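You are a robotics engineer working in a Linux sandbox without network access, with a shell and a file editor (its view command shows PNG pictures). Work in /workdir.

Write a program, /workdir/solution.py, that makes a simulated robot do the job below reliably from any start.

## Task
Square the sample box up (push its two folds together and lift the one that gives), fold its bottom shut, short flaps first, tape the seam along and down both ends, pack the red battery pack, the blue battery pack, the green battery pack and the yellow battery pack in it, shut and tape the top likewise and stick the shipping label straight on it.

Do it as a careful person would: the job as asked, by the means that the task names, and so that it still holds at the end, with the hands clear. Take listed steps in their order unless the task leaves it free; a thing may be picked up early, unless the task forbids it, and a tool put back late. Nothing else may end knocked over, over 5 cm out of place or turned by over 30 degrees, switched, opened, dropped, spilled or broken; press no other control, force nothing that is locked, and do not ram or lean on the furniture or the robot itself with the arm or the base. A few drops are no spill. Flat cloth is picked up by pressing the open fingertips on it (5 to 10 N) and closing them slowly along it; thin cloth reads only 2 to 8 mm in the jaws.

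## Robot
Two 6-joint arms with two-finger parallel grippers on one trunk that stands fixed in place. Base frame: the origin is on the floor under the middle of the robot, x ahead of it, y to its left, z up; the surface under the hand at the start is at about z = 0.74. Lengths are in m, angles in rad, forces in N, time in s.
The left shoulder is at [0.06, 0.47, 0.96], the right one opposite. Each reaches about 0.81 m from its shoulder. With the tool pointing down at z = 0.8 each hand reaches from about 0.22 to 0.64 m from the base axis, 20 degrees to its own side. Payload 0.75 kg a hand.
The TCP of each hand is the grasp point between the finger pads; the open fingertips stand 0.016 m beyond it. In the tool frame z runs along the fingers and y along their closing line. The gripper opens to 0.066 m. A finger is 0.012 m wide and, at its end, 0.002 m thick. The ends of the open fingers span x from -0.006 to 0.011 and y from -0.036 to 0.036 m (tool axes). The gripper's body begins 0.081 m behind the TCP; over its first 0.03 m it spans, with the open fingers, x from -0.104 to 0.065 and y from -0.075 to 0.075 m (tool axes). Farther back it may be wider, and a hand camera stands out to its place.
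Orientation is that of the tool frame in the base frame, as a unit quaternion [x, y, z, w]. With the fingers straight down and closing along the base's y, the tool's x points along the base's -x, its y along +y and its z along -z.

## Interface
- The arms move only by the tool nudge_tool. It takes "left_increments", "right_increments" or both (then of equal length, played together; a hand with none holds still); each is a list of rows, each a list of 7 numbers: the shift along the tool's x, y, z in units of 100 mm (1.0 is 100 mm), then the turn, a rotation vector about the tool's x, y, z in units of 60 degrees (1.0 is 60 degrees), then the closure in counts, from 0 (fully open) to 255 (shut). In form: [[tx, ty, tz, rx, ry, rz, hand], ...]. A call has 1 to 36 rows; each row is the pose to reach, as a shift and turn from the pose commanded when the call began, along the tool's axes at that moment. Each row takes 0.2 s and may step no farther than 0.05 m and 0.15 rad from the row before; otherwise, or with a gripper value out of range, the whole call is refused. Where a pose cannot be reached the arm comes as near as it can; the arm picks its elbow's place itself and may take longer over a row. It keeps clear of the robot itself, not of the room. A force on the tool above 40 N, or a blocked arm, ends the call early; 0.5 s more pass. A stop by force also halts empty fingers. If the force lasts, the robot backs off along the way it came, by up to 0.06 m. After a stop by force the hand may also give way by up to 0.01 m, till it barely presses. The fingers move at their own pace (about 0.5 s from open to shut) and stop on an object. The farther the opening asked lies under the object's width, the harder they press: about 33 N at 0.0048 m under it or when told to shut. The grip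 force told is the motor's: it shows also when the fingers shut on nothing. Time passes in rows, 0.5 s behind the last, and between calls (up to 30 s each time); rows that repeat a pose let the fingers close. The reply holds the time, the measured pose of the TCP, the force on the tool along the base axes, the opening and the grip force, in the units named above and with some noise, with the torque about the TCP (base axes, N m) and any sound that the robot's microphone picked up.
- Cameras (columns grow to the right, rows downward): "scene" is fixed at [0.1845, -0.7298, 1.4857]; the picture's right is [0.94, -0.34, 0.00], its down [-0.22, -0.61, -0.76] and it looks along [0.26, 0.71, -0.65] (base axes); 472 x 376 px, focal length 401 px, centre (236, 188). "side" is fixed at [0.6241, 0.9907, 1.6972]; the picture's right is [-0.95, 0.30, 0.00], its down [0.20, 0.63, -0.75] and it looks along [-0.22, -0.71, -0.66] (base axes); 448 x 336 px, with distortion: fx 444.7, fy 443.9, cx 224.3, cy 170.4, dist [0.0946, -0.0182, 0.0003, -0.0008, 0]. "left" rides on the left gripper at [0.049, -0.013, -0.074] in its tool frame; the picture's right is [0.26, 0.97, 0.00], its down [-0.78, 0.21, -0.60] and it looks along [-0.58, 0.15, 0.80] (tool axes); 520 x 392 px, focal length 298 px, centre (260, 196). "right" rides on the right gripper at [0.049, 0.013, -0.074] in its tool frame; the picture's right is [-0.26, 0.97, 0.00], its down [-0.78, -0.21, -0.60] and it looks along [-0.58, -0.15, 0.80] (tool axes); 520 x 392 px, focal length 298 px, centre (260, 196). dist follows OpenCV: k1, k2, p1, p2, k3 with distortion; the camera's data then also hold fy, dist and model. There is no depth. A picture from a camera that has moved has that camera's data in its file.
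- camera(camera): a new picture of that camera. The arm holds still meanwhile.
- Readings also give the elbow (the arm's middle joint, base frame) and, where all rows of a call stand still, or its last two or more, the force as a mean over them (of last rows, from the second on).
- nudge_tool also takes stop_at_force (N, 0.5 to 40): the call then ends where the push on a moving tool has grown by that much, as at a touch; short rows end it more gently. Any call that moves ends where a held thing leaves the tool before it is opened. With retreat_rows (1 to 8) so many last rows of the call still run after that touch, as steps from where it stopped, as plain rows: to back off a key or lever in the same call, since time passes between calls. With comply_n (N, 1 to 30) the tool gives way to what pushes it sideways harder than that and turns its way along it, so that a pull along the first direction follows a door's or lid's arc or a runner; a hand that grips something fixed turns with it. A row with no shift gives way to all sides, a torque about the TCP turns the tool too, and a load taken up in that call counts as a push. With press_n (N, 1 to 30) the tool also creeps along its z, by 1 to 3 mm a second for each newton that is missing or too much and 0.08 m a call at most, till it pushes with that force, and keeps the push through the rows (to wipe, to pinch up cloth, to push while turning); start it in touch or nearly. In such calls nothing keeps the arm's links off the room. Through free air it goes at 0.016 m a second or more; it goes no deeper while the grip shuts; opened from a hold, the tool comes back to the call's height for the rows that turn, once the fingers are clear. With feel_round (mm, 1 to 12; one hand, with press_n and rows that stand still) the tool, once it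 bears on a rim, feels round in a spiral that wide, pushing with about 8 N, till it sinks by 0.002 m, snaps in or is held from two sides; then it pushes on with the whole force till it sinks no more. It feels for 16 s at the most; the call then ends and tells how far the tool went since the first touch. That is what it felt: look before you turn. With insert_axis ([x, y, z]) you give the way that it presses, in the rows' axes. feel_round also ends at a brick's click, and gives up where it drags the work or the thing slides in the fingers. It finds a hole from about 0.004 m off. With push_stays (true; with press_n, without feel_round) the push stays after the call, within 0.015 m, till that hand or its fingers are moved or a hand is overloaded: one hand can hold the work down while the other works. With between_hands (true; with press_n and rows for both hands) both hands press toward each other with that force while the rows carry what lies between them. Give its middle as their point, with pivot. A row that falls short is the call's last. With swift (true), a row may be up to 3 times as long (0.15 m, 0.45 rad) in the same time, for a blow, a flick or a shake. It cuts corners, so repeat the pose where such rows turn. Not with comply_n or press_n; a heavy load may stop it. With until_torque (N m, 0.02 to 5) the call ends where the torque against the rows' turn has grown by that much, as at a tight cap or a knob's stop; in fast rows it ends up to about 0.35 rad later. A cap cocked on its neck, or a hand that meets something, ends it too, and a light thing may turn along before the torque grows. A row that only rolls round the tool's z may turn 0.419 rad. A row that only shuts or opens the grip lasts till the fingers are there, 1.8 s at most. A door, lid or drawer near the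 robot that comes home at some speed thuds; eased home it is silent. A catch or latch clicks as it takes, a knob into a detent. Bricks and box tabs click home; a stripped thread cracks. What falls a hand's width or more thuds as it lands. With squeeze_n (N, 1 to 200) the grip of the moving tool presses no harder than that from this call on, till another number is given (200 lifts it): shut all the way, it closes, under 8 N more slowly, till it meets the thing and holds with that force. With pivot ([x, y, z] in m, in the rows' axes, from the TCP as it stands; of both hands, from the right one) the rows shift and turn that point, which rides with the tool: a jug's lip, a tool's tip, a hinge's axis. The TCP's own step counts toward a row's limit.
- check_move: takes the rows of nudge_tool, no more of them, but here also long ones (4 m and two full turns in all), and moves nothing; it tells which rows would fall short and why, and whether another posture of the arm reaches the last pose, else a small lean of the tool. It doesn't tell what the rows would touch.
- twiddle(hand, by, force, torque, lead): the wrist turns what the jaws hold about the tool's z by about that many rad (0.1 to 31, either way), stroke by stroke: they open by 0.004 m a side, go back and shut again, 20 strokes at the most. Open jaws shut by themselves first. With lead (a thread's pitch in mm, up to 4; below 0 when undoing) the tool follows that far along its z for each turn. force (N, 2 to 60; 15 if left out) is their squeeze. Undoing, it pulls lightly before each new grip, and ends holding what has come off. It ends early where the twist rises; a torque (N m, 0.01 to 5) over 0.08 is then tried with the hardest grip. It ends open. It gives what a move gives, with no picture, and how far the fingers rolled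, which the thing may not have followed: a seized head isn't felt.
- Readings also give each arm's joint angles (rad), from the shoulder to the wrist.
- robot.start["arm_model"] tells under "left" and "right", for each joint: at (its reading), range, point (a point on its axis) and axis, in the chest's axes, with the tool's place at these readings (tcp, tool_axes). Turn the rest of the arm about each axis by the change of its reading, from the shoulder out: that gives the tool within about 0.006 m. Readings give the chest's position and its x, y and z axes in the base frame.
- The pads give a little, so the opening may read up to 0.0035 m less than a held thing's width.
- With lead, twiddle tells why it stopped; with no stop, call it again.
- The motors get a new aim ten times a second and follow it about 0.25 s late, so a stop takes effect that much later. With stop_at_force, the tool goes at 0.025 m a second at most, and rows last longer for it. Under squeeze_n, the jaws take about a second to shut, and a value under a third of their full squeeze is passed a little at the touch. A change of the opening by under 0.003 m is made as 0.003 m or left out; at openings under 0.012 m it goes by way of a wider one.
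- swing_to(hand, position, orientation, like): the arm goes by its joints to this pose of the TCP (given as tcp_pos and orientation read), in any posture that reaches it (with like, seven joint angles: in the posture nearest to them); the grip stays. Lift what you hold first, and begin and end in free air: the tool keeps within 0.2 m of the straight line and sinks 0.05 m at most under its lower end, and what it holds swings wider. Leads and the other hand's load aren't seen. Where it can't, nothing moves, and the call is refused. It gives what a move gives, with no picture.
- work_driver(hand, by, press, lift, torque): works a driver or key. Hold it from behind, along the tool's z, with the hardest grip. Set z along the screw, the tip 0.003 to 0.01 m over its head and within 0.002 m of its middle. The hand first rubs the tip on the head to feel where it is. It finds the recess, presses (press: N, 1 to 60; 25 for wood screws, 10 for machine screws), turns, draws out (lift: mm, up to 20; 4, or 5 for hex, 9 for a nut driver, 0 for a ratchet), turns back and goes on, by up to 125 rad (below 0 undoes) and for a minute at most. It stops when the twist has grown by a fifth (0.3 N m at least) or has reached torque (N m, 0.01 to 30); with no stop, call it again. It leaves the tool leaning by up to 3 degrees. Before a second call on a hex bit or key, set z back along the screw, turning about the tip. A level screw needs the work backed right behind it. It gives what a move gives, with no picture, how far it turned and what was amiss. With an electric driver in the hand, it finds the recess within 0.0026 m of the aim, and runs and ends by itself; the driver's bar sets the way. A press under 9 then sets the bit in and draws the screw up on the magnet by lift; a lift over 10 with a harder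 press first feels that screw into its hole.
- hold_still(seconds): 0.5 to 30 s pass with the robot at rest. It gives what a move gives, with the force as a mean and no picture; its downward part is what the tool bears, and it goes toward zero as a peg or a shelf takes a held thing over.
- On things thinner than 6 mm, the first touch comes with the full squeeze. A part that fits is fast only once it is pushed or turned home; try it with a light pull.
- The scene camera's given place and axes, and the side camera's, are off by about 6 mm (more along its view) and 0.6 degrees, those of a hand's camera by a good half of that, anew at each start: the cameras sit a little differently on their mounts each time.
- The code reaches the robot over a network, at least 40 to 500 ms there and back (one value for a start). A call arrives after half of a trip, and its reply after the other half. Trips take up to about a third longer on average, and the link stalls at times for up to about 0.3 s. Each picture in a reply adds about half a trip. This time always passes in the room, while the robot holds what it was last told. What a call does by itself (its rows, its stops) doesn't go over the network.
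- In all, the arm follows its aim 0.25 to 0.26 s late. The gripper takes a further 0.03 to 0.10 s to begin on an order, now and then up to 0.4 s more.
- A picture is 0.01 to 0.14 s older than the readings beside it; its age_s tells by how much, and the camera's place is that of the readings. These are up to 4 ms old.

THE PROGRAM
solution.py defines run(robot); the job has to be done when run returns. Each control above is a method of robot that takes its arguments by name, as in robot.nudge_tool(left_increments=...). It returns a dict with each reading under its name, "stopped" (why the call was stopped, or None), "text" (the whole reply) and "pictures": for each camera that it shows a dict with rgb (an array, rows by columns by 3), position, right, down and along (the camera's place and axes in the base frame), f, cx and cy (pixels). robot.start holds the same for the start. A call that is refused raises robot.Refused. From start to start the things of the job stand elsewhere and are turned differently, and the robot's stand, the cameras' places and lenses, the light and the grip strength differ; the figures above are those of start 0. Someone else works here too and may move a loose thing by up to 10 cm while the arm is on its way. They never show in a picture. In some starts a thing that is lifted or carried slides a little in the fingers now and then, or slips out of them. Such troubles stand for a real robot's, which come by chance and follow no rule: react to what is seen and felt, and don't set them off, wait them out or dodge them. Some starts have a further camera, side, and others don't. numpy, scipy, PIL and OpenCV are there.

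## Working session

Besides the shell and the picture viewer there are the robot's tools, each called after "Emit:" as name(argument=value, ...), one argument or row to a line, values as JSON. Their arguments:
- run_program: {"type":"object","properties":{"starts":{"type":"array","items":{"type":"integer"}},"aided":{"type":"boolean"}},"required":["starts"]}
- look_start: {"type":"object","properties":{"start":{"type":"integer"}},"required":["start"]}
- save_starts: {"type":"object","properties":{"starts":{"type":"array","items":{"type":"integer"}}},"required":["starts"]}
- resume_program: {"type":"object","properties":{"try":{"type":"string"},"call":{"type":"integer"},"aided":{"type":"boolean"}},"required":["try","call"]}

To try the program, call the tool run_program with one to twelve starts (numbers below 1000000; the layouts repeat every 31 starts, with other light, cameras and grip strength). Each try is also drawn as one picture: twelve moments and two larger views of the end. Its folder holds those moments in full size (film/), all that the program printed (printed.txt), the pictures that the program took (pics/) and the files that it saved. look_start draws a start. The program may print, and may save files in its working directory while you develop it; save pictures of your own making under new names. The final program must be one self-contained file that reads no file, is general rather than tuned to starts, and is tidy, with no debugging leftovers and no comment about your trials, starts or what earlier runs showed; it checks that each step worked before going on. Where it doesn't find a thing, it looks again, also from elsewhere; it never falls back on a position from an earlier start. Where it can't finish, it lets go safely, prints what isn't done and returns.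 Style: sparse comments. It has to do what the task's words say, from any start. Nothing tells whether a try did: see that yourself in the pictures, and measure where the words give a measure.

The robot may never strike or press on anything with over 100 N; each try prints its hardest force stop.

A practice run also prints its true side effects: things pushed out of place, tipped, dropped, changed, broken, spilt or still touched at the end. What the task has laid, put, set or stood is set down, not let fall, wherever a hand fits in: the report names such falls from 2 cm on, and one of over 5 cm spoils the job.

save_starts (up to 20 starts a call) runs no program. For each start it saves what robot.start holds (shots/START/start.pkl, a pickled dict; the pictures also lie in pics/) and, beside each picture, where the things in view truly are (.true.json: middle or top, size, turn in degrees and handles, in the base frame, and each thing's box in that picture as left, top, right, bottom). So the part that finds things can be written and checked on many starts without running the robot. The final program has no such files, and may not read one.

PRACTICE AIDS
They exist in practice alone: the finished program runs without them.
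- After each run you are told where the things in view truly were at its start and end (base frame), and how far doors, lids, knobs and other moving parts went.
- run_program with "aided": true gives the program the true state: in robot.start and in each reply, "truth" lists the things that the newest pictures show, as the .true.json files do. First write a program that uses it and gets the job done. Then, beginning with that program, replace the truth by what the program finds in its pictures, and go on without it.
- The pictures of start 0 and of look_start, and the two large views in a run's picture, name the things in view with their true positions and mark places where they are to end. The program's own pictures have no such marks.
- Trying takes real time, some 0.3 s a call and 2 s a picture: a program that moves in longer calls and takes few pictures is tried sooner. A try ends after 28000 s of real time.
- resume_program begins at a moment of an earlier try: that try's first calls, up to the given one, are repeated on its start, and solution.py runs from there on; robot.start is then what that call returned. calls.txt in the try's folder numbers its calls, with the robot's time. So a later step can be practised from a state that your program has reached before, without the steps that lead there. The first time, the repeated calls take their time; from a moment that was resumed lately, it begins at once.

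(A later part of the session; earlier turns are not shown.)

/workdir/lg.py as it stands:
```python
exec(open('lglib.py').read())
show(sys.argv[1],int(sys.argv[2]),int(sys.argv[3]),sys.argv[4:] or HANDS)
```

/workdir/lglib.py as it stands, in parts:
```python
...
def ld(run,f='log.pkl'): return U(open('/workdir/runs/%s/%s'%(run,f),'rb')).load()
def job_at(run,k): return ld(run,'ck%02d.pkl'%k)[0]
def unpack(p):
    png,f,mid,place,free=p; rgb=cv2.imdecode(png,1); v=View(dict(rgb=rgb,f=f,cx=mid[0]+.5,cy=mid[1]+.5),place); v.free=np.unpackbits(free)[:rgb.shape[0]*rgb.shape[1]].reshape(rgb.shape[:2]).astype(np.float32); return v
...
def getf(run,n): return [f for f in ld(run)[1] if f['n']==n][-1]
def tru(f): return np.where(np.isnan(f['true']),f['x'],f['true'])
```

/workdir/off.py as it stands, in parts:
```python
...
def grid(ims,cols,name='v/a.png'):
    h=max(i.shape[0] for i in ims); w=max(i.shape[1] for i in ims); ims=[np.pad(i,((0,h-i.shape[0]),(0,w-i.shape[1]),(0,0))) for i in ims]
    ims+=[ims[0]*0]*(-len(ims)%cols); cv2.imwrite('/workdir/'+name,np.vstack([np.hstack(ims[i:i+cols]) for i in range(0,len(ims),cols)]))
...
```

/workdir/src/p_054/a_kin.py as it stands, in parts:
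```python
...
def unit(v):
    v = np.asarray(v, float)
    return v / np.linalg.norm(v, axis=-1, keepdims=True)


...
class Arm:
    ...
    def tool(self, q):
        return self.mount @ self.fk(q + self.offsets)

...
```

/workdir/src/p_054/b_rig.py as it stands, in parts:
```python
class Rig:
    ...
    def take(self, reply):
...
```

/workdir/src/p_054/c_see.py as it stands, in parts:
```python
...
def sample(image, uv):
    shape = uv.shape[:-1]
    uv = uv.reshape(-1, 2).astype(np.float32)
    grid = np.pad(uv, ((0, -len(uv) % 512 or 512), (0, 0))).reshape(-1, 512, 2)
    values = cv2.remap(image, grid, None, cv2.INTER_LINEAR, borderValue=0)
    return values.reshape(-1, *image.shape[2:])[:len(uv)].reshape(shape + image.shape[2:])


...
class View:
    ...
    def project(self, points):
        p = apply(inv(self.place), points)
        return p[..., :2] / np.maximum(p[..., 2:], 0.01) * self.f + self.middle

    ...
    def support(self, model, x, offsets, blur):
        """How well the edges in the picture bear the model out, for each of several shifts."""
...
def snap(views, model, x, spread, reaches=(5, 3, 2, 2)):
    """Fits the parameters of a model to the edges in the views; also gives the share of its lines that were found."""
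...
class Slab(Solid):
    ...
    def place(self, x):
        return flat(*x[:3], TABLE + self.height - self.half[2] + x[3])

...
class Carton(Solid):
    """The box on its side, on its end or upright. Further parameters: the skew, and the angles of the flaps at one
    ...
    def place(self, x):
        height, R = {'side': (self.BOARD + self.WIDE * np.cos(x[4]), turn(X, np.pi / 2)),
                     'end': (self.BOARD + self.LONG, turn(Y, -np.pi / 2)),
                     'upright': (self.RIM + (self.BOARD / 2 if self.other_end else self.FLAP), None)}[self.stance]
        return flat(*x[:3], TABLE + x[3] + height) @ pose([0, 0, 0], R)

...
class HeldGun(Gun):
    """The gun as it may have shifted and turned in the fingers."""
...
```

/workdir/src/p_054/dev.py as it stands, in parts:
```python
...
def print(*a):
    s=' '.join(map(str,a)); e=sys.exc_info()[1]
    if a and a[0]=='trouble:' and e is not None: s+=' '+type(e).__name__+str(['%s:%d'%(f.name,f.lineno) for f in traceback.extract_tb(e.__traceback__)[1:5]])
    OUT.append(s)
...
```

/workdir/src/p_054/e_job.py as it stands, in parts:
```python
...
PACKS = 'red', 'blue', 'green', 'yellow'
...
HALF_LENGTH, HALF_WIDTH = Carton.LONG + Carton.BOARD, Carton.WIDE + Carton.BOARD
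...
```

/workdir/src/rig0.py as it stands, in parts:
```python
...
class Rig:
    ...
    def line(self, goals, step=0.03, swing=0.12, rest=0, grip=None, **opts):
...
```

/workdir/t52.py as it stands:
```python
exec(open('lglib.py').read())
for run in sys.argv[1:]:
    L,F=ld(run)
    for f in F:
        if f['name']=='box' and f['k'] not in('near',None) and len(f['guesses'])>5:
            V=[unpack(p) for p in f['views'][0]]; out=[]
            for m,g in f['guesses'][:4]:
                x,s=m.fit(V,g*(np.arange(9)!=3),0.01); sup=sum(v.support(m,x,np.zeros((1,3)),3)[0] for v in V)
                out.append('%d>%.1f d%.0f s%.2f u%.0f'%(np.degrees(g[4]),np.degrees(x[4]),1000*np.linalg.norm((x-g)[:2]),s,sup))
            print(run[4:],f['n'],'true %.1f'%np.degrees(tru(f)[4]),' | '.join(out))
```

```bash
cd /workdir; python3 t52.py $(cd runs; ls 054_*/log.pkl 053_*/log.pkl 051_*/log.pkl | cut -d/ -f1) 2>&1 | cut -c1-170
```

```text
start0 242 true -0.9 0>-0.9 d5 s0.44 u205 | -9>4.4 d6 s0.29 u119 | 9>-0.9 d9 s0.45 u205 | 20>17.7 d4 s0.18 u-7
start1 246 true 1.6 0>1.9 d7 s0.39 u179 | -9>8.3 d8 s0.27 u110 | 9>1.9 d6 s0.39 u180 | 20>11.5 d7 s0.15 u-5
start11 223 true 0.1 0>-0.0 d9 s0.47 u207 | -9>-0.0 d18 s0.45 u206 | 9>0.1 d11 s0.43 u202 | 20>16.4 d11 s0.15 u19
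start12 253 true -0.4 0>-0.3 d14 s0.46 u207 | -9>6.4 d17 s0.32 u119 | 9>6.2 d7 s0.33 u114 | 20>15.9 d10 s0.19 u18
start5 186 true -0.5 0>-0.6 d10 s0.48 u191 | -9>6.4 d13 s0.38 u129 | 9>4.8 d11 s0.36 u137 | 20>16.2 d6 s0.18 u-14
start6 254 true -0.2 0>-0.2 d6 s0.53 u241 | -9>6.9 d8 s0.35 u139 | 9>-0.2 d6 s0.52 u240 | 20>16.5 d2 s0.28 u43
start7 249 true 0.0 0>-0.4 d10 s0.48 u213 | -9>4.6 d15 s0.34 u149 | 9>5.5 d10 s0.33 u138 | 20>17.0 d7 s0.17 u17
start9 197 true -0.4 0>-0.8 d11 s0.44 u195 | -9>7.1 d12 s0.33 u127 | 9>6.6 d12 s0.35 u131 | 20>15.5 d9 s0.18 u23
start13 256 true -0.6 0>-0.6 d10 s0.45 u221 | -9>-0.6 d16 s0.45 u219 | 9>-0.6 d15 s0.45 u221 | 20>16.6 d11 s0.24 u24
start17 219 true 0.3 0>0.2 d3 s0.49 u208 | -9>-0.5 d12 s0.45 u208 | 9>0.2 d13 s0.47 u208 | 20>15.6 d4 s0.20 u15
start18 355 true 1.8 0>1.8 d9 s0.40 u205 | -9>1.8 d16 s0.39 u206 | 9>2.1 d13 s0.40 u204 | 20>16.5 d10 s0.23 u13
start19 245 true -0.9 0>-1.0 d11 s0.44 u208 | -9>-1.0 d16 s0.44 u206 | 9>-1.9 d17 s0.42 u191 | 20>16.9 d12 s0.25 u16
start21 249 true -0.3 0>-0.4 d6 s0.55 u221 | -9>3.2 d10 s0.40 u157 | 9>-0.4 d12 s0.53 u221 | 20>17.1 d6 s0.24 u20
start22 254 true -0.0 0>-0.4 d9 s0.49 u223 | -9>4.2 d13 s0.38 u174 | 9>1.1 d11 s0.40 u199 | 20>16.9 d8 s0.26 u37
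start24 257 true 3.3 0>2.3 d8 s0.42 u186 | -9>7.5 d10 s0.29 u129 | 9>3.3 d12 s0.44 u200 | 20>17.2 d10 s0.18 u24
start26 245 true -1.0 0>-1.0 d13 s0.47 u270 | -9>-1.0 d20 s0.47 u270 | 9>0.3 d15 s0.43 u252 | 20>17.5 d13 s0.26 u54
start28 222 true 0.1 0>0.0 d8 s0.49 u222 | -9>4.0 d12 s0.39 u163 | 9>0.1 d11 s0.47 u223 | 20>14.3 d8 s0.23 u13
start13 256 true -0.6 0>-0.7 d9 s0.42 u210 | -9>4.4 d10 s0.28 u127 | 9>1.3 d9 s0.38 u181 | 20>16.3 d7 s0.19 u13
start17 228 true 0.2 0>0.1 d10 s0.46 u211 | -9>7.6 d9 s0.32 u129 | 9>3.0 d11 s0.38 u173 | 20>16.4 d11 s0.22 u24
start18 282 true -0.7 0>-0.7 d9 s0.41 u197 | -9>-0.6 d16 s0.38 u194 | 9>-0.7 d12 s0.40 u198 | 20>16.5 d8 s0.16 u-6
start24 240 true -0.4 0>-0.1 d10 s0.45 u212 | -9>-0.1 d18 s0.45 u212 | 9>-0.0 d12 s0.44 u209 | 20>15.3 d10 s0.24 u12
start29 349 true -0.2 0>-0.5 d2 s0.48 u216 | -9>-0.4 d14 s0.49 u215 | 9>-0.5 d10 s0.49 u215 | 20>18.1 d1 s0.19 u-1
start38 294 true -0.1 0>-0.3 d5 s0.55 u219 | -9>5.4 d9 s0.38 u145 | 9>-0.3 d6 s0.54 u219 | 20>15.7 d6 s0.18 u29
start41 454 true -3.2 0>-3.7 d9 s0.48 u245 | -9>-3.4 d11 s0.51 u249 | 9>6.8 d8 s0.24 u52 | 20>16.3 d8 s0.28 u67
start43 281 true -0.3 0>-0.2 d16 s0.45 u209 | -9>7.3 d15 s0.30 u128 | 9>8.4 d11 s0.31 u127 | 20>11.8 d9 s0.15 u-5
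start47 342 true -0.8 0>-0.9 d8 s0.46 u231 | -9>-0.9 d15 s0.47 u230 | 9>-0.9 d13 s0.47 u230 | 20>18.1 d8 s0.23 u27
start54 277 true -0.3 0>-0.6 d2 s0.46 u205 | -9>4.4 d7 s0.33 u136 | 9>-0.6 d11 s0.46 u204 | 20>17.8 d2 s0.20 u8
```

```bash
cd /workdir; cat > t53.py <<'E'
exec(open('lglib.py').read())
for run in sys.argv[1:]:
    L,F=ld(run)
    for f in F:
        if f['name'] in('box','gun','label')+PACKS and isinstance(f['k'],int) and f['true'] is not None:
            e=np.abs(np.nan_to_num(f['x']-f['true']))
            if e[:2].max()>0.005 or e[2]>0.03 or (len(e)>4 and e[4]>0.05):
                V=[unpack(p) for p in f['views'][-1]]; m=f['guesses'][f['k']][0]; out=[]
                for x in (f['x'],snap(V,m,tru(f),m.spread)[0]):
                    out.append('s%.2f u%.0f'%(snap(V,m,x,m.spread,(2,))[1],sum(v.support(m,x,np.zeros((1,3)),3)[0] for v in V)))
                print(run[4:],f['n'],f['name'],(e[:2]*1000).round(),np.degrees(e[[2,-5 if len(e)>4 else 2]]).round(1),out)
E
python3 t53.py $(cd runs; ls 054_*/log.pkl 053_*/log.pkl | cut -d/ -f1) 2>&1 | cut -c1-170; A=2 B=8 python3 t33.py 054_start41 | cut -c1-200; awk '/^== 20 /,0' runs/054_start41/out.txt | cut -c1-150 | head -14
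```

```text
start41 622 gun [3. 3.] [2.5 2.5] ['s0.86 u103', 's0.86 u100']
start47 342 box [ 2. 17.] [ 0.1 12.5] ['s0.49 u215', 's0.47 u231']
start47 352 box [ 2. 17.] [ 0.  12.7] ['s0.41 u187', 's0.48 u235']
start47 362 box [ 2. 18.] [ 0.  12.9] ['s0.40 u181', 's0.47 u224']
start47 372 box [ 1. 18.] [ 0.1 13.3] ['s0.39 u181', 's0.48 u227']
054_start41 977 [-1. -0. -0.] [[1.090000033378601, 1.090000033378601, 0.550000011920929], [1.149999976158142, 1.1399999856948853, 0.5600000023841858], [1.3200000524520874, 1.4800000190734863, 0.560000
054_start41 980 [1. 0. 0.] [[1.309999942779541, 1.2799999713897705, 0.5899999737739563], [1.2699999809265137, 1.309999942779541, 0.5799999833106995], [1.1699999570846558, 0.800000011920929, 0.73000001
054_start41 993 [-1. -0. -0.] [[1.090000033378601, 1.0700000524520874, 0.550000011920929], [1.159999966621399, 1.1399999856948853, 0.5600000023841858], [1.25, 1.4299999475479126, 0.5699999928474426]]
054_start41 996 [1. 0. 0.] [[1.309999942779541, 1.2799999713897705, 0.5899999737739563], [1.2899999618530273, 1.2899999618530273, 0.5899999737739563], [1.1799999475479126, 0.8100000023841858, 0.720000
054_start41 1085 [-1. -0. -0.] [[1.090000033378601, 1.0800000429153442, 0.550000011920929], [1.149999976158142, 1.149999976158142, 0.550000011920929], [1.2799999713897705, 1.4199999570846558, 0.560000
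054_start41 1088 [1. 0. 0.] [[1.309999942779541, 1.2899999618530273, 0.5899999737739563], [1.2799999713897705, 1.2999999523162842, 0.5899999737739563], [1.25, 0.8399999737739563, 0.7200000286102295]]
== 20 tape the top [888] t=1978
  [892] gun k=0 looks=1 share 0.89 at 458.6 -657.1 4.0 0.8 | err 1.3 -2.4 0.1 0.8
  [902] near gun True share 0.70 moved -1.4 -0.8 -0.0 0.0
  [913] in hand: roller [-1.4 -0.4 -6.2] turn [0.  1.7 0.2] true: centre [-1.  3. -1.] handle [-1.  3. -1.]
  [917] near box True share 0.77 moved 0.4 0.5 0.4 0.4
   [956] ['tape:2000', 'lay_strip:2070'] heard: snap
  [974] box k=0 looks=1 share 0.59 at 364.8 8.3 0.1 -1.8 -2.7 90.0 90.0 90.0 90.0 | err -0.2 -2.0 -0.3 -1.8 -0.5 -0.3 -0.3 -0.0 -0.0
trouble: the tape does not hold the seam and both ends Trouble['tape:2003']
  [990] box k=0 looks=1 share 0.58 at 365.0 8.6 0.0 -1.9 -2.7 90.0 90.0 90.0 90.0 | err 0.1 -1.8 -0.4 -1.9 -0.5 -0.3 -0.3 -0.0 -0.0
  [1000] gun k=0 looks=1 share 0.89 at 466.5 -656.1 4.5 -0.2 | err 2.3 -1.4 0.6 -0.2
  [1010] near gun True share 0.80 moved 0.0 -0.9 -0.4 0.1
  [1021] in hand: roller [-0.7  0.5 -4.2] turn [-0.   1.   0.4] true: centre [-1.  3. -1.] handle [-0.  3. -1.]
  [1025] near box True share 0.44 moved 0.3 1.9 -0.5 0.5
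   [1064] ['tape:2000', 'lay_strip:2070'] heard: snap
```

View /workdir/v/a.png

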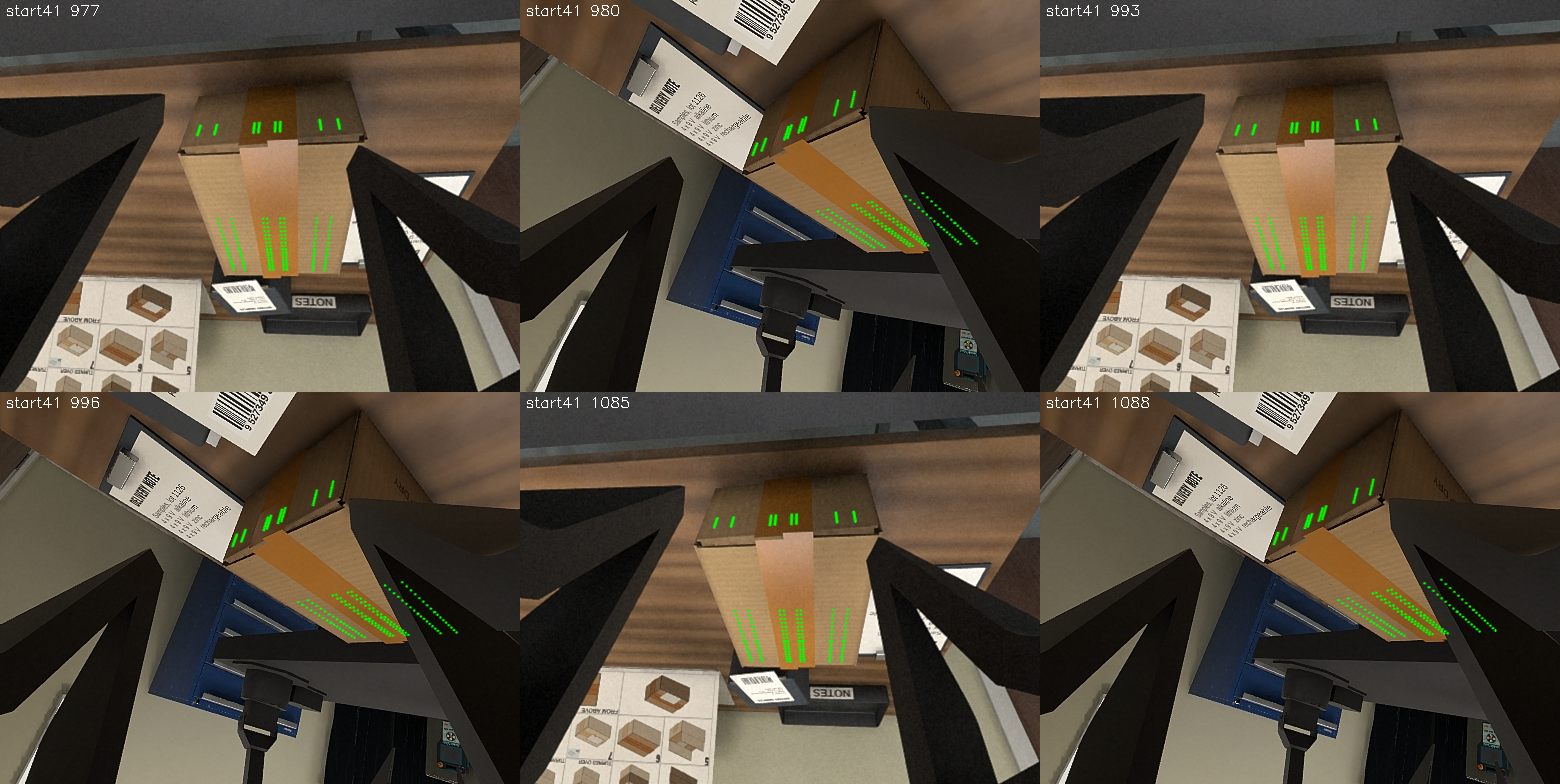

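```bash
cd /workdir; cat > t54.py <<'E'
exec(open('lglib.py').read())
ims=[]
for run in sys.argv[1:]:
    L,F=ld(run); fs=[f for f in F if f['name']=='taped']; seen=set()
    for f in fs:
        v=unpack(f['views'][0][0]); x=f['at']['box']; top_=np.hypot(*(f['at']['red']-x[:4])[:2])<0.04
        B=Carton('upright',90 if top_ else 0).place(x); top=B[:3,3]+Z*Carton.RIM; a,b=B[:3,0],B[:3,1]
        end=a*np.sign((v.place[:3,3]-top)@a)
        if end[0]<0 or top_ in seen: continue
        seen.add(top_); corner=top+end*HALF_LENGTH+Z*Carton.BOARD/2
        yy,zz=np.meshgrid(np.arange(-0.09,0.09,0.0005),np.arange(-0.04,0.08,0.0005))
        P=corner+yy[...,None]*b-np.maximum(zz,0)[...,None]*Z+np.minimum(zz,0)[...,None]*end
        im=sample(v.rgb,v.project(P))[...,::-1].copy(); im=np.clip(im*np.where(zz>0,1.8,1)[...,None],0,255).astype(np.uint8)
        for z in (0.014,0.028): cv2.line(im,(0,int((z+0.04)/0.0005)),(12,int((z+0.04)/0.0005)),(0,255,0))
        cv2.line(im,(180,0),(180,20),(0,255,0))
        cv2.putText(im,'%s %d %.2f'%(run[9:],f['n'],unit(v.place[:3,3]-corner)@end),(5,235),0,0.5,(255,255,255)); ims.append(im)
grid(ims,4)
E
python3 t54.py 054_start41 054_start13 054_start38 054_start43 054_start54 054_start18 054_start24 054_start29
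```

```text
(no output)
```

View /workdir/v/a.png

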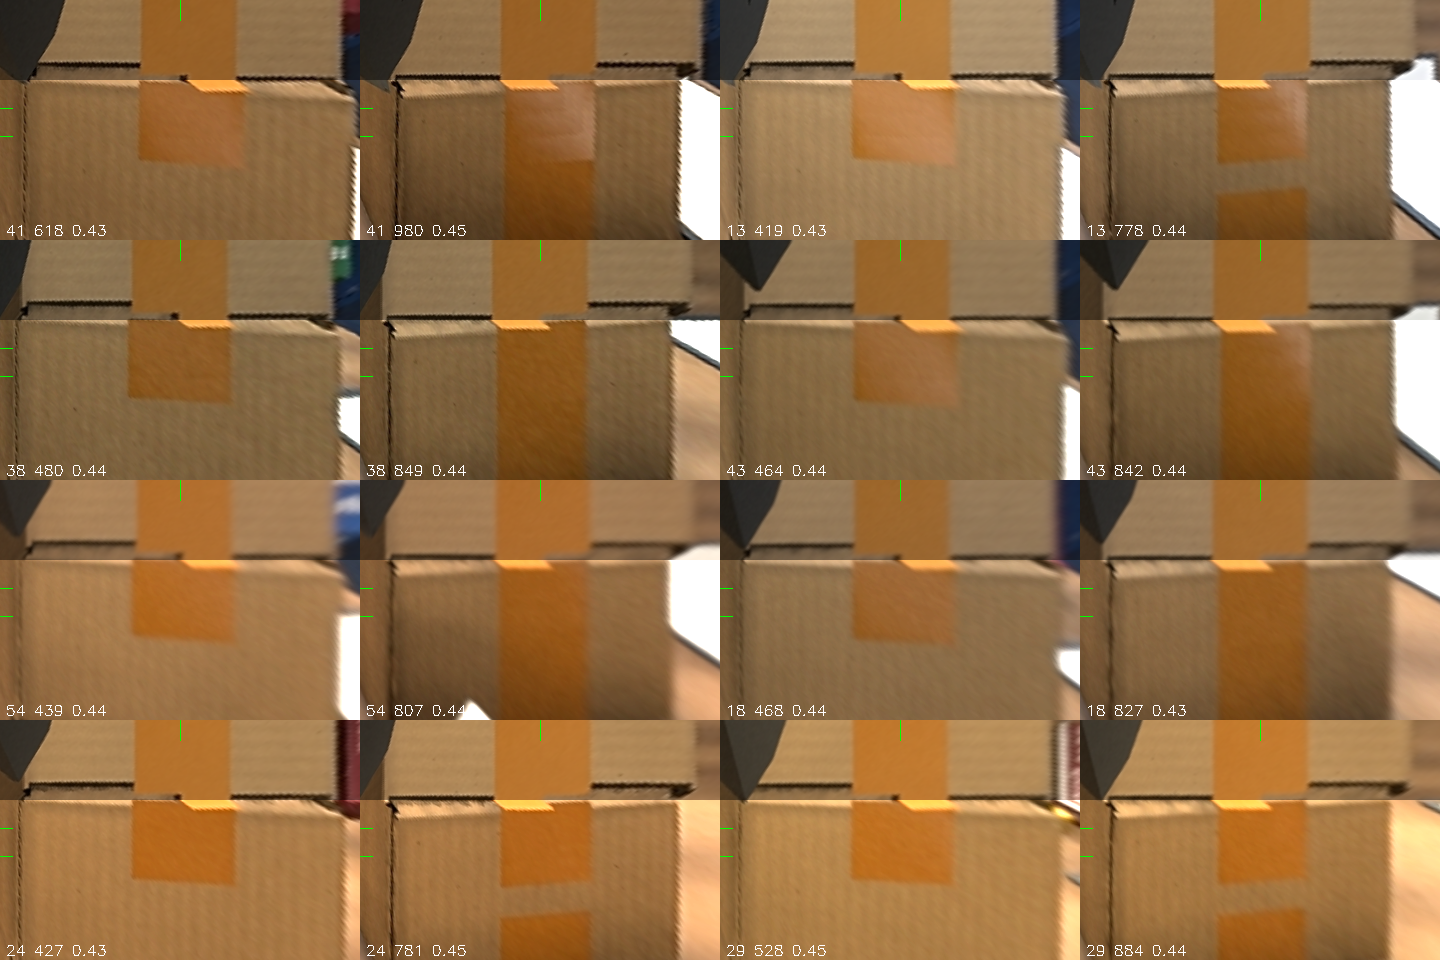

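```bash
cd /workdir; python3 lg.py 054_start17 321 326 right | cut -c1-200; cat > t55.py <<'E'
exec(open('lglib.py').read())
f=getf('054_start17',410); print([t for t in f['T'] if t['name']=='red tape gun'][-1]); print([(type(m).__name__,x.round(3)) for m,x in f['guesses']])
ims=[unpack(p).rgb[...,::-1].copy() for V in f['views'] for p in V]+[cv2.imread('runs/054_start17/s09.png')]
grid(ims,2)
E
python3 t55.py; python3 lg.py 054_start54 786 790 right | cut -c1-200;  awk '/^== 20 /,/^== 22/' runs/054_start54/out.txt | cut -c1-150
```

```text
321 tape:2000,lay_strip:2030 | r at [487 -494 747] miss [2 -1 1] rot [0 0 0] push [0 0 0] F [1 0 3] w 21.9  
322 tape:2000,lay_strip:2030 | r at [486 -444 857] miss [0 -5 1] rot [0 -1 -1] push [0 0 0] F [-1 0 -2] w 21.9  right wall 88
323 tape:2000,lay_strip:2035 | r at [468 -314 1000] miss [31 -143 -134] rot [51 131 -80] push [0 0 0] F [2 0 -1] w 0.0 stopped in row 34 (right hand): the held thing left the tool; the commanded pose 
325 recover:1210,lift:1222 | r at [456 -354 1104] miss [-1 1 13] rot [1 -1 0] push [0 0 0] F [2 0 0] w 0.0  right wall 88
{'name': 'red tape gun', 'centre': [0.659, -0.206, 0.774], 'size': [0.307, 0.125, 0.058], 'yaw': 91.0, 'tilt': 9, 'foot_top_z': [0.733, 0.815], 'handles': [[0.677, -0.299, 0.77]], 'n': 406}
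[('Gun', array([ 0.446, -0.325,  0.091,  0.   ])), ('StandingGun', array([ 0.446, -0.325,  0.091,  0.   ]))]
787 tape:2000,lay_strip:2072 | r at [298 -237 1036] miss [-152 210 179] rot [-69 -118 100] push [0 0 0] F [1 -1 -3] w 22.3  right wall 88
788 tape:2000,lay_strip:2072 | r at [414 -391 916] miss [-36 56 59] rot [-23 -21 24] push [0 0 0] F [0 1 1] w 0.0 stopped in row 30 (right hand): the held thing left the tool; the commanded pose is no
790 recover:1210,lift:1222 | r at [410 -433 1016] miss [1 1 10] rot [1 -1 0] push [0 0 0] F [3 -1 -1] w 0.0  right wall 88
== 20 tape the top [722] t=1514
  [726] gun k=0 looks=1 share 0.82 at 473.3 -567.8 17.8 0.3 | err -0.1 -0.7 0.3 0.3
  [732] near gun True share 0.70 moved -1.1 -1.3 0.3 0.1
  [743] in hand: roller [ 1.9  1.6 -6. ] turn [0.2 1.2 0.6] true: centre [-1.  0.  0.] handle [-1.  2. -0.]
  [747] near box True share 0.72 moved 1.1 1.1 -0.1 0.2
   [784] ['tape:2000', 'lay_strip:2069'] heard: snap, rip
   [785] ['tape:2000', 'lay_strip:2070'] heard: snap
   [788] ['tape:2000', 'lay_strip:2072'] stopped in row 30 (right hand): the held thing left the tool; the commanded pose is now the measured one
trouble: stopped in row 30 (right hand): the held thing left the tool; the commanded pose is now the measured one Trouble['tape:2000', 'lay_strip:2072
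  [801] box k=0 looks=1 share 0.55 at 364.4 -0.7 0.5 -0.9 -2.5 90.0 90.0 90.0 90.0 | err -0.0 -0.8 -0.3 -0.8 -0.2 -0.3 -0.3 -1.2 -1.2
== 21 put the tape gun back [808] t=1705
  [811] gun k=0 looks=1 share 0.54 at 311.5 -315.3 127.9 -0.1 
  [900] gun k=0 looks=2 share 0.66 at 278.6 -330.2 75.5 -0.2 | err -0.9 -0.5 0.0 -0.2
  [913] gun k=0 looks=1 share 0.94 at 463.0 -572.2 16.9 0.4 | err 0.6 -1.0 -0.6 0.4
== 22 stick the label on [914] t=1925
```

View /workdir/v/a.png

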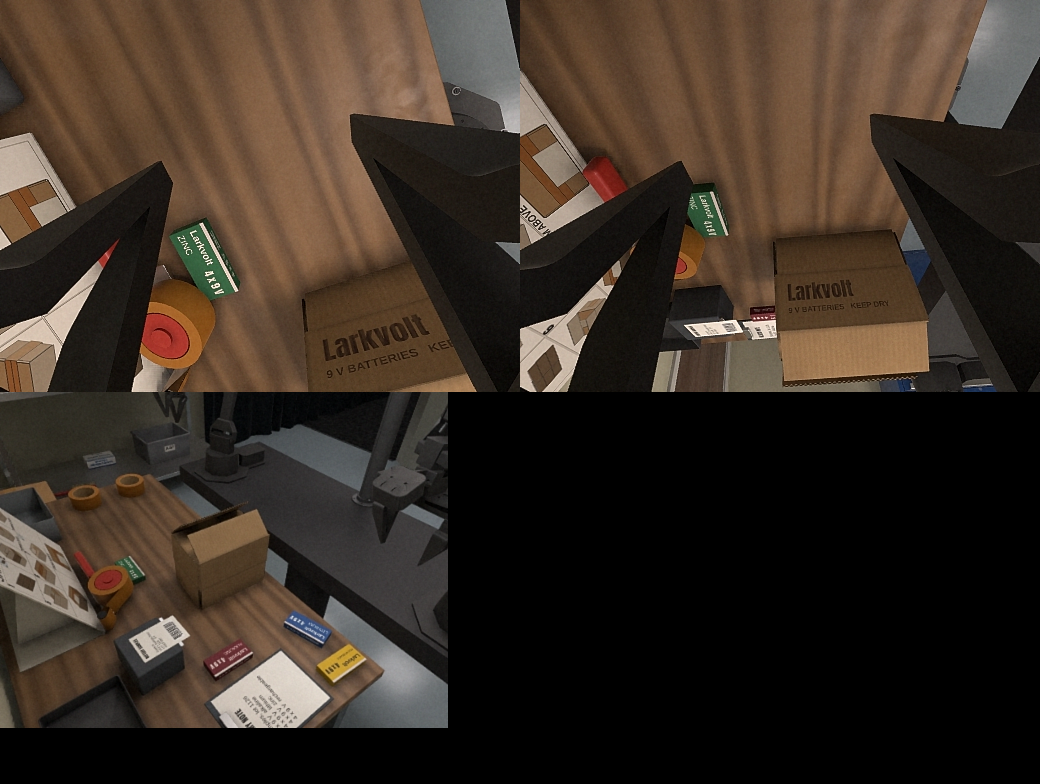

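```bash
cd /workdir; cat > t56.py <<'E'
exec(open('lglib.py').read())
for run in sys.argv[1:]:
    L,F=ld(run); rig=job_at(run,1).rig; arm=rig.arm['right']; prev=None
    for e in L:
        w=' '.join(e['where'])
        if 'right_increments' in e['args'] and 'lay_strip' in w and (('sweep' in w and 'take_gun' not in w and 'park' not in w)) :
            rig.take(prev['reply']); q0=rig.q['right']; rig.take(e['reply']); q1=rig.q['right']
            print(run[4:],e['n'],e['where'][1:3],len(e['args']['right_increments']),q0.round(2),q1.round(2),(arm.tool(q1)@HeldGun.GRIPPED)[:3,3].round(2))
        if 'right_tcp_pos' in e['reply']: prev=e
E
python3 t56.py 054_start24 054_start18 054_start17 053_start17| cut -c1-200; grep -n "left the tool" runs/05[0-4]*/out.txt | grep -v trouble | cut -c1-150
```

```text
start24 356 ['lay_strip:2035', 'go:434'] 36 [-0.55  0.69  2.3   1.68  1.55  1.71] [-0.09  0.08  2.02  1.21  1.22  0.08] [ 0.42 -0.29  0.98]
start24 357 ['lay_strip:2035', 'go:434'] 34 [-0.09  0.08  2.02  1.21  1.22  0.08] [ 0.43 -0.1   1.65  0.72  0.87 -1.58] [ 0.47 -0.17  1.13]
start24 405 ['lay_strip:2072', 'return_gun:1967'] 36 [ 1.8  -0.13  1.87 -1.17  0.92  0.41] [ 0.5  -0.49  1.84  0.43  1.25  1.1 ] [ 0.27 -0.23  1.12]
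start24 406 ['lay_strip:2072', 'return_gun:1967'] 36 [ 0.5  -0.49  1.84  0.43  1.25  1.1 ] [-0.49  0.5   2.33  1.63  1.51  1.65] [ 0.45 -0.4   0.92]
start24 407 ['lay_strip:2072', 'return_gun:1967'] 4 [-0.49  0.5   2.33  1.63  1.51  1.65] [-0.53  0.68  2.35  1.76  1.54  1.71] [ 0.46 -0.43  0.87]
start24 712 ['lay_strip:2035', 'go:434'] 36 [-0.53  0.7   2.26  1.68  1.55  1.76] [-0.02  0.14  2.07  1.24  1.1   0.05] [ 0.42 -0.27  0.94]
start24 713 ['lay_strip:2035', 'go:434'] 34 [-0.02  0.14  2.07  1.24  1.1   0.05] [ 0.53 -0.02  1.83  0.81  0.64 -1.71] [ 0.47 -0.14  1.04]
start24 759 ['lay_strip:2072', 'return_gun:1967'] 36 [ 1.78  0.05  1.93 -1.34  0.85  0.69] [ 0.64 -0.34  1.91  0.28  1.21  1.26] [ 0.27 -0.22  1.04]
start24 760 ['lay_strip:2072', 'return_gun:1967'] 36 [ 0.64 -0.34  1.91  0.28  1.21  1.26] [-0.48  0.57  2.28  1.61  1.5   1.72] [ 0.46 -0.4   0.9 ]
start24 761 ['lay_strip:2072', 'return_gun:1967'] 3 [-0.48  0.57  2.28  1.61  1.5   1.72] [-0.53  0.69  2.29  1.72  1.53  1.77] [ 0.47 -0.43  0.87]
start18 396 ['lay_strip:2035', 'go:434'] 36 [-0.49  0.69  2.27  1.76  1.57  1.75] [-0.06  0.1   2.    1.21  1.23  0.05] [ 0.43 -0.28  0.98]
start18 397 ['lay_strip:2035', 'go:434'] 33 [-0.06  0.1   2.    1.21  1.23  0.05] [ 0.45 -0.1   1.65  0.67  0.91 -1.58] [ 0.47 -0.17  1.13]
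start18 445 ['lay_strip:2072', 'return_gun:1967'] 36 [ 1.84 -0.14  1.92 -1.23  0.93  0.44] [ 0.58 -0.88  1.64 -0.59  1.33  0.31] [ 0.28 -0.49  1.31]
start18 757 ['lay_strip:2035', 'go:434'] 36 [-0.47  0.68  2.3   1.78  1.56  1.75] [-0.02  0.17  2.08  1.29  1.14 -0.05] [ 0.43 -0.27  0.94]
start18 758 ['lay_strip:2035', 'go:434'] 33 [-0.02  0.17  2.08  1.29  1.14 -0.05] [ 0.49  0.    1.8   0.8   0.74 -1.76] [ 0.47 -0.15  1.04]
start18 805 ['lay_strip:2072', 'return_gun:1967'] 36 [ 1.79 -0.05  2.08 -1.45  0.81  0.74] [ 0.66 -0.39  1.95  0.21  1.19  1.28] [ 0.27 -0.23  1.04]
start18 806 ['lay_strip:2072', 'return_gun:1967'] 36 [ 0.66 -0.39  1.95  0.21  1.19  1.28] [-0.42  0.48  2.31  1.58  1.49  1.69] [ 0.45 -0.39  0.91]
start18 807 ['lay_strip:2072', 'return_gun:1967'] 5 [-0.42  0.48  2.31  1.58  1.49  1.69] [-0.48  0.67  2.33  1.79  1.54  1.76] [ 0.48 -0.43  0.87]
start17 323 ['lay_strip:2035', 'go:434'] 36 [-0.45  0.71  2.19  1.77  1.51  1.71] [-0.1   0.15  1.99  1.25  1.21  0.12] [ 0.45 -0.29  0.99]
start17 359 ['lay_strip:2022', 'go:434'] 36 [-0.45  0.71  2.19  1.74  1.49  1.74] [-0.05  0.13  1.98  1.17  1.17  0.02] [ 0.44 -0.28  0.98]
start17 360 ['lay_strip:2022', 'go:434'] 33 [-0.05  0.13  1.98  1.17  1.17  0.02] [ 0.47 -0.1   1.67  0.62  0.86 -1.63] [ 0.47 -0.17  1.11]
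start17 409 ['lay_strip:2059', 'return_gun:1954'] 36 [ 1.84 -0.11  1.85 -1.21  0.96  0.32] [ 0.67 -0.63  1.65 -0.43  1.45  0.52] [ 0.31 -0.4   1.2 ]
start17 410 ['lay_strip:2059', 'return_gun:1954'] 36 [ 0.67 -0.63  1.65 -0.43  1.45  0.52] [-0.05  0.22  2.02  1.02  1.46  1.29] [ 0.37 -0.27  0.97]
start17 411 ['lay_strip:2059', 'return_gun:1954'] 20 [-0.05  0.22  2.02  1.02  1.46  1.29] [-0.45  0.69  2.23  1.82  1.47  1.72] [ 0.52 -0.44  0.87]
start17 758 ['lay_strip:2022', 'go:434'] 36 [-0.45  0.72  2.15  1.74  1.49  1.77] [-0.01  0.19  2.03  1.24  1.07 -0.07] [ 0.45 -0.26  0.94]
start17 759 ['lay_strip:2022', 'go:434'] 34 [-0.01  0.19  2.03  1.24  1.07 -0.07] [ 0.52 -0.01  1.82  0.76  0.66 -1.82] [ 0.47 -0.14  1.04]
start17 806 ['lay_strip:2059', 'return_gun:1954'] 36 [ 1.81  0.02  1.97 -1.39  0.84  0.59] [ 0.61 -0.36  1.87  0.25  1.16  1.18] [ 0.3  -0.22  1.07]
start17 807 ['lay_strip:2059', 'return_gun:1954'] 36 [ 0.61 -0.36  1.87  0.25  1.16  1.18] [-0.41  0.58  2.18  1.66  1.44  1.7 ] [ 0.51 -0.4   0.91]
start17 808 ['lay_strip:2059', 'return_gun:1954'] 3 [-0.41  0.58  2.18  1.66  1.44  1.7 ] [-0.44  0.7   2.19  1.79  1.47  1.75] [ 0.52 -0.44  0.87]
runs/051_start0/out.txt:55:   [467] ['tape:1862', 'return_gun:1790'] heard: thud | stopped in row 23 (right hand): the held thing left the tool; the c
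runs/051_start11/out.txt:51:   [453] ['tape:1862', 'return_gun:1791'] heard: thud | stopped in row 4 (right hand): the held thing left the tool; the c
runs/051_start11/out.txt:63:   [568] ['tape:1829', 'go:416'] heard: thud | stopped in row 4 (right hand): the held thing left the tool; the commanded 
runs/051_start12/out.txt:54:   [456] ['tape:1824', 'take_gun:1768'] stopped in row 5 (right hand): the held thing left the tool; the commanded pose is
runs/052_start0/out.txt:59:   [545] ['tape:1887', 'lay_strip:1958'] the right upper arm leant on something, up to 18 N | stopped in row 35 (right hand
runs/052_start15/out.txt:57:   [478] ['tape:1887', 'lay_strip:1917'] stopped in row 13 (right hand): the held thing left the tool; the commanded pose 
runs/052_start15/out.txt:71:   [622] ['tape:1887', 'lay_strip:1922'] stopped in row 9 (right hand): the held thing left the tool; the commanded pose i
runs/052_start5/out.txt:62:   [573] ['tape:1887', 'lay_strip:1958'] the right upper arm leant on something, up to 13 N | heard: snap, thud | stopped i
runs/053_start17/out.txt:42:   [314] ['tape:1987', 'lay_strip:2017'] stopped in row 13 (right hand): the held thing left the tool; the commanded pose 
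runs/053_start24/out.txt:16:   [117] ['tidy:1419', 'set_aside:1399'] stopped in row 1 (left hand): the held thing left the tool; the commanded pose is
runs/053_start24/out.txt:23:   [164] ['tidy:1419', 'set_aside:1399'] stopped in row 3 (left hand): the held thing left the tool; the commanded pose is
runs/054_start17/out.txt:42:   [323] ['tape:2000', 'lay_strip:2035'] heard: thud | stopped in row 34 (right hand): the held thing left the tool; the c
runs/054_start24/out.txt:75:   [580] ['pack:1455', 'carry:1366'] stopped in row 3 (left hand): the held thing left the tool; the commanded pose is now
runs/054_start38/out.txt:24:   [202] ['tidy:1426', 'set_aside:1405'] stopped in row 7 (right hand): the held thing left the tool; the commanded pose i
runs/054_start54/out.txt:22:   [187] ['tidy:1426', 'set_aside:1405'] stopped in row 5 (right hand): the held thing left the tool; the commanded pose i
runs/054_start54/out.txt:97:   [788] ['tape:2000', 'lay_strip:2072'] stopped in row 30 (right hand): the held thing left the tool; the commanded pose 
```

```bash
cd /workdir; cat > t57.py <<'E'
exec(open('lglib.py').read())
rig=job_at('054_start24',1).rig; arm=rig.arm['right']
for a,b in (([-0.55,0.69,2.3,1.68,1.55,1.71],[0.43,-0.1,1.65,0.72,0.87,-1.58]),([1.8,-0.13,1.87,-1.17,0.92,0.41],[-0.53,0.68,2.35,1.76,1.54,1.71])):
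    for q in np.linspace(a,b,9):
        T=arm.tool(q); G=T@HeldGun.GRIPPED; print(q.round(2),'c',G[:3,3].round(2),'head',G[:3,0].round(2),'up',G[:3,1].round(2),'hand',T[:3,2].round(2))
    print()
E
python3 t57.py
```

```text
[-0.55  0.69  2.3   1.68  1.55  1.71] c [ 0.46 -0.43  0.87] head [0.99 0.14 0.01] up [-0.02  0.02  1.  ] hand [ 0.59  0.81 -0.01]
[-0.43  0.59  2.22  1.56  1.46  1.3 ] c [ 0.45 -0.38  0.89] head [0.84 0.43 0.34] up [-0.49  0.32  0.81] hand [ 0.41  0.91 -0.11]
[-0.31  0.49  2.14  1.44  1.38  0.89] c [ 0.43 -0.34  0.9 ] head [0.45 0.74 0.49] up [-0.89  0.32  0.34] hand [ 0.25  0.94 -0.24]
[-0.18  0.39  2.06  1.32  1.3   0.48] c [ 0.42 -0.3   0.91] head [-0.05  0.92  0.38] up [-0.97  0.04 -0.24] hand [ 0.13  0.92 -0.38]
[-0.06  0.3   1.98  1.2   1.21  0.06] c [ 0.42 -0.28  0.91] head [-0.49  0.87  0.04] up [-0.65 -0.34 -0.68] hand [ 0.08  0.86 -0.5 ]
[ 0.06  0.2   1.89  1.08  1.12 -0.35] c [ 0.44 -0.26  0.93] head [-0.65  0.63 -0.43] up [-0.05 -0.6  -0.8 ] hand [ 0.09  0.79 -0.6 ]
[ 0.18  0.1   1.81  0.96  1.04 -0.76] c [ 0.46 -0.24  0.97] head [-0.47  0.31 -0.83] up [ 0.57 -0.61 -0.55] hand [ 0.16  0.74 -0.65]
[ 0.31 -0.    1.73  0.84  0.96 -1.17] c [ 0.47 -0.21  1.04] head [-0.01  0.07 -1.  ] up [ 0.92 -0.38 -0.03] hand [ 0.27  0.71 -0.65]
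[ 0.43 -0.1   1.65  0.72  0.87 -1.58] c [ 0.47 -0.17  1.13] head [ 0.52 -0.   -0.85] up [ 0.85 -0.03  0.52] hand [ 0.38  0.72 -0.58]

[ 1.8  -0.13  1.87 -1.17  0.92  0.41] c [ 0.15 -0.01  1.12] head [ 0.81 -0.03 -0.58] up [ 0.58 -0.03  0.82] hand [ 0.6   0.7  -0.39]
[ 1.51 -0.03  1.93 -0.8   1.    0.57] c [ 0.24 -0.09  0.99] head [ 0.39 -0.45 -0.8 ] up [ 0.77 -0.32  0.56] hand [ 0.64  0.28 -0.72]
[ 1.22  0.07  1.99 -0.44  1.08  0.74] c [ 0.26 -0.19  0.89] head [-0.24 -0.55 -0.8 ] up [ 0.6  -0.73  0.33] hand [ 0.38 -0.1  -0.92]
[ 0.93  0.17  2.05 -0.07  1.15  0.9 ] c [ 0.23 -0.27  0.83] head [-0.76 -0.23 -0.6 ] up [ 0.11 -0.97  0.24] hand [-0.07 -0.25 -0.97]
[0.64 0.28 2.11 0.29 1.23 1.06] c [ 0.19 -0.28  0.82] head [-0.88  0.35 -0.31] up [-0.44 -0.84  0.32] hand [-0.5  -0.06 -0.86]
[0.34 0.38 2.17 0.66 1.31 1.22] c [ 0.19 -0.26  0.83] head [-0.52  0.85 -0.05] up [-0.74 -0.42  0.53] hand [-0.67  0.37 -0.65]
[0.05 0.48 2.23 1.03 1.38 1.38] c [ 0.27 -0.25  0.86] head [0.13 0.99 0.1 ] up [-0.64  0.01  0.77] hand [-0.45  0.8  -0.39]
[-0.24  0.58  2.29  1.39  1.46  1.55] c [ 0.37 -0.3   0.87] head [0.73 0.67 0.11] up [-0.29  0.17  0.94] hand [ 0.07  0.99 -0.15]
[-0.53  0.68  2.35  1.76  1.54  1.71] c [ 0.46 -0.43  0.87] head [ 1.    0.08 -0.02] up [ 0.02 -0.    1.  ] hand [ 0.64  0.77 -0.01]
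```

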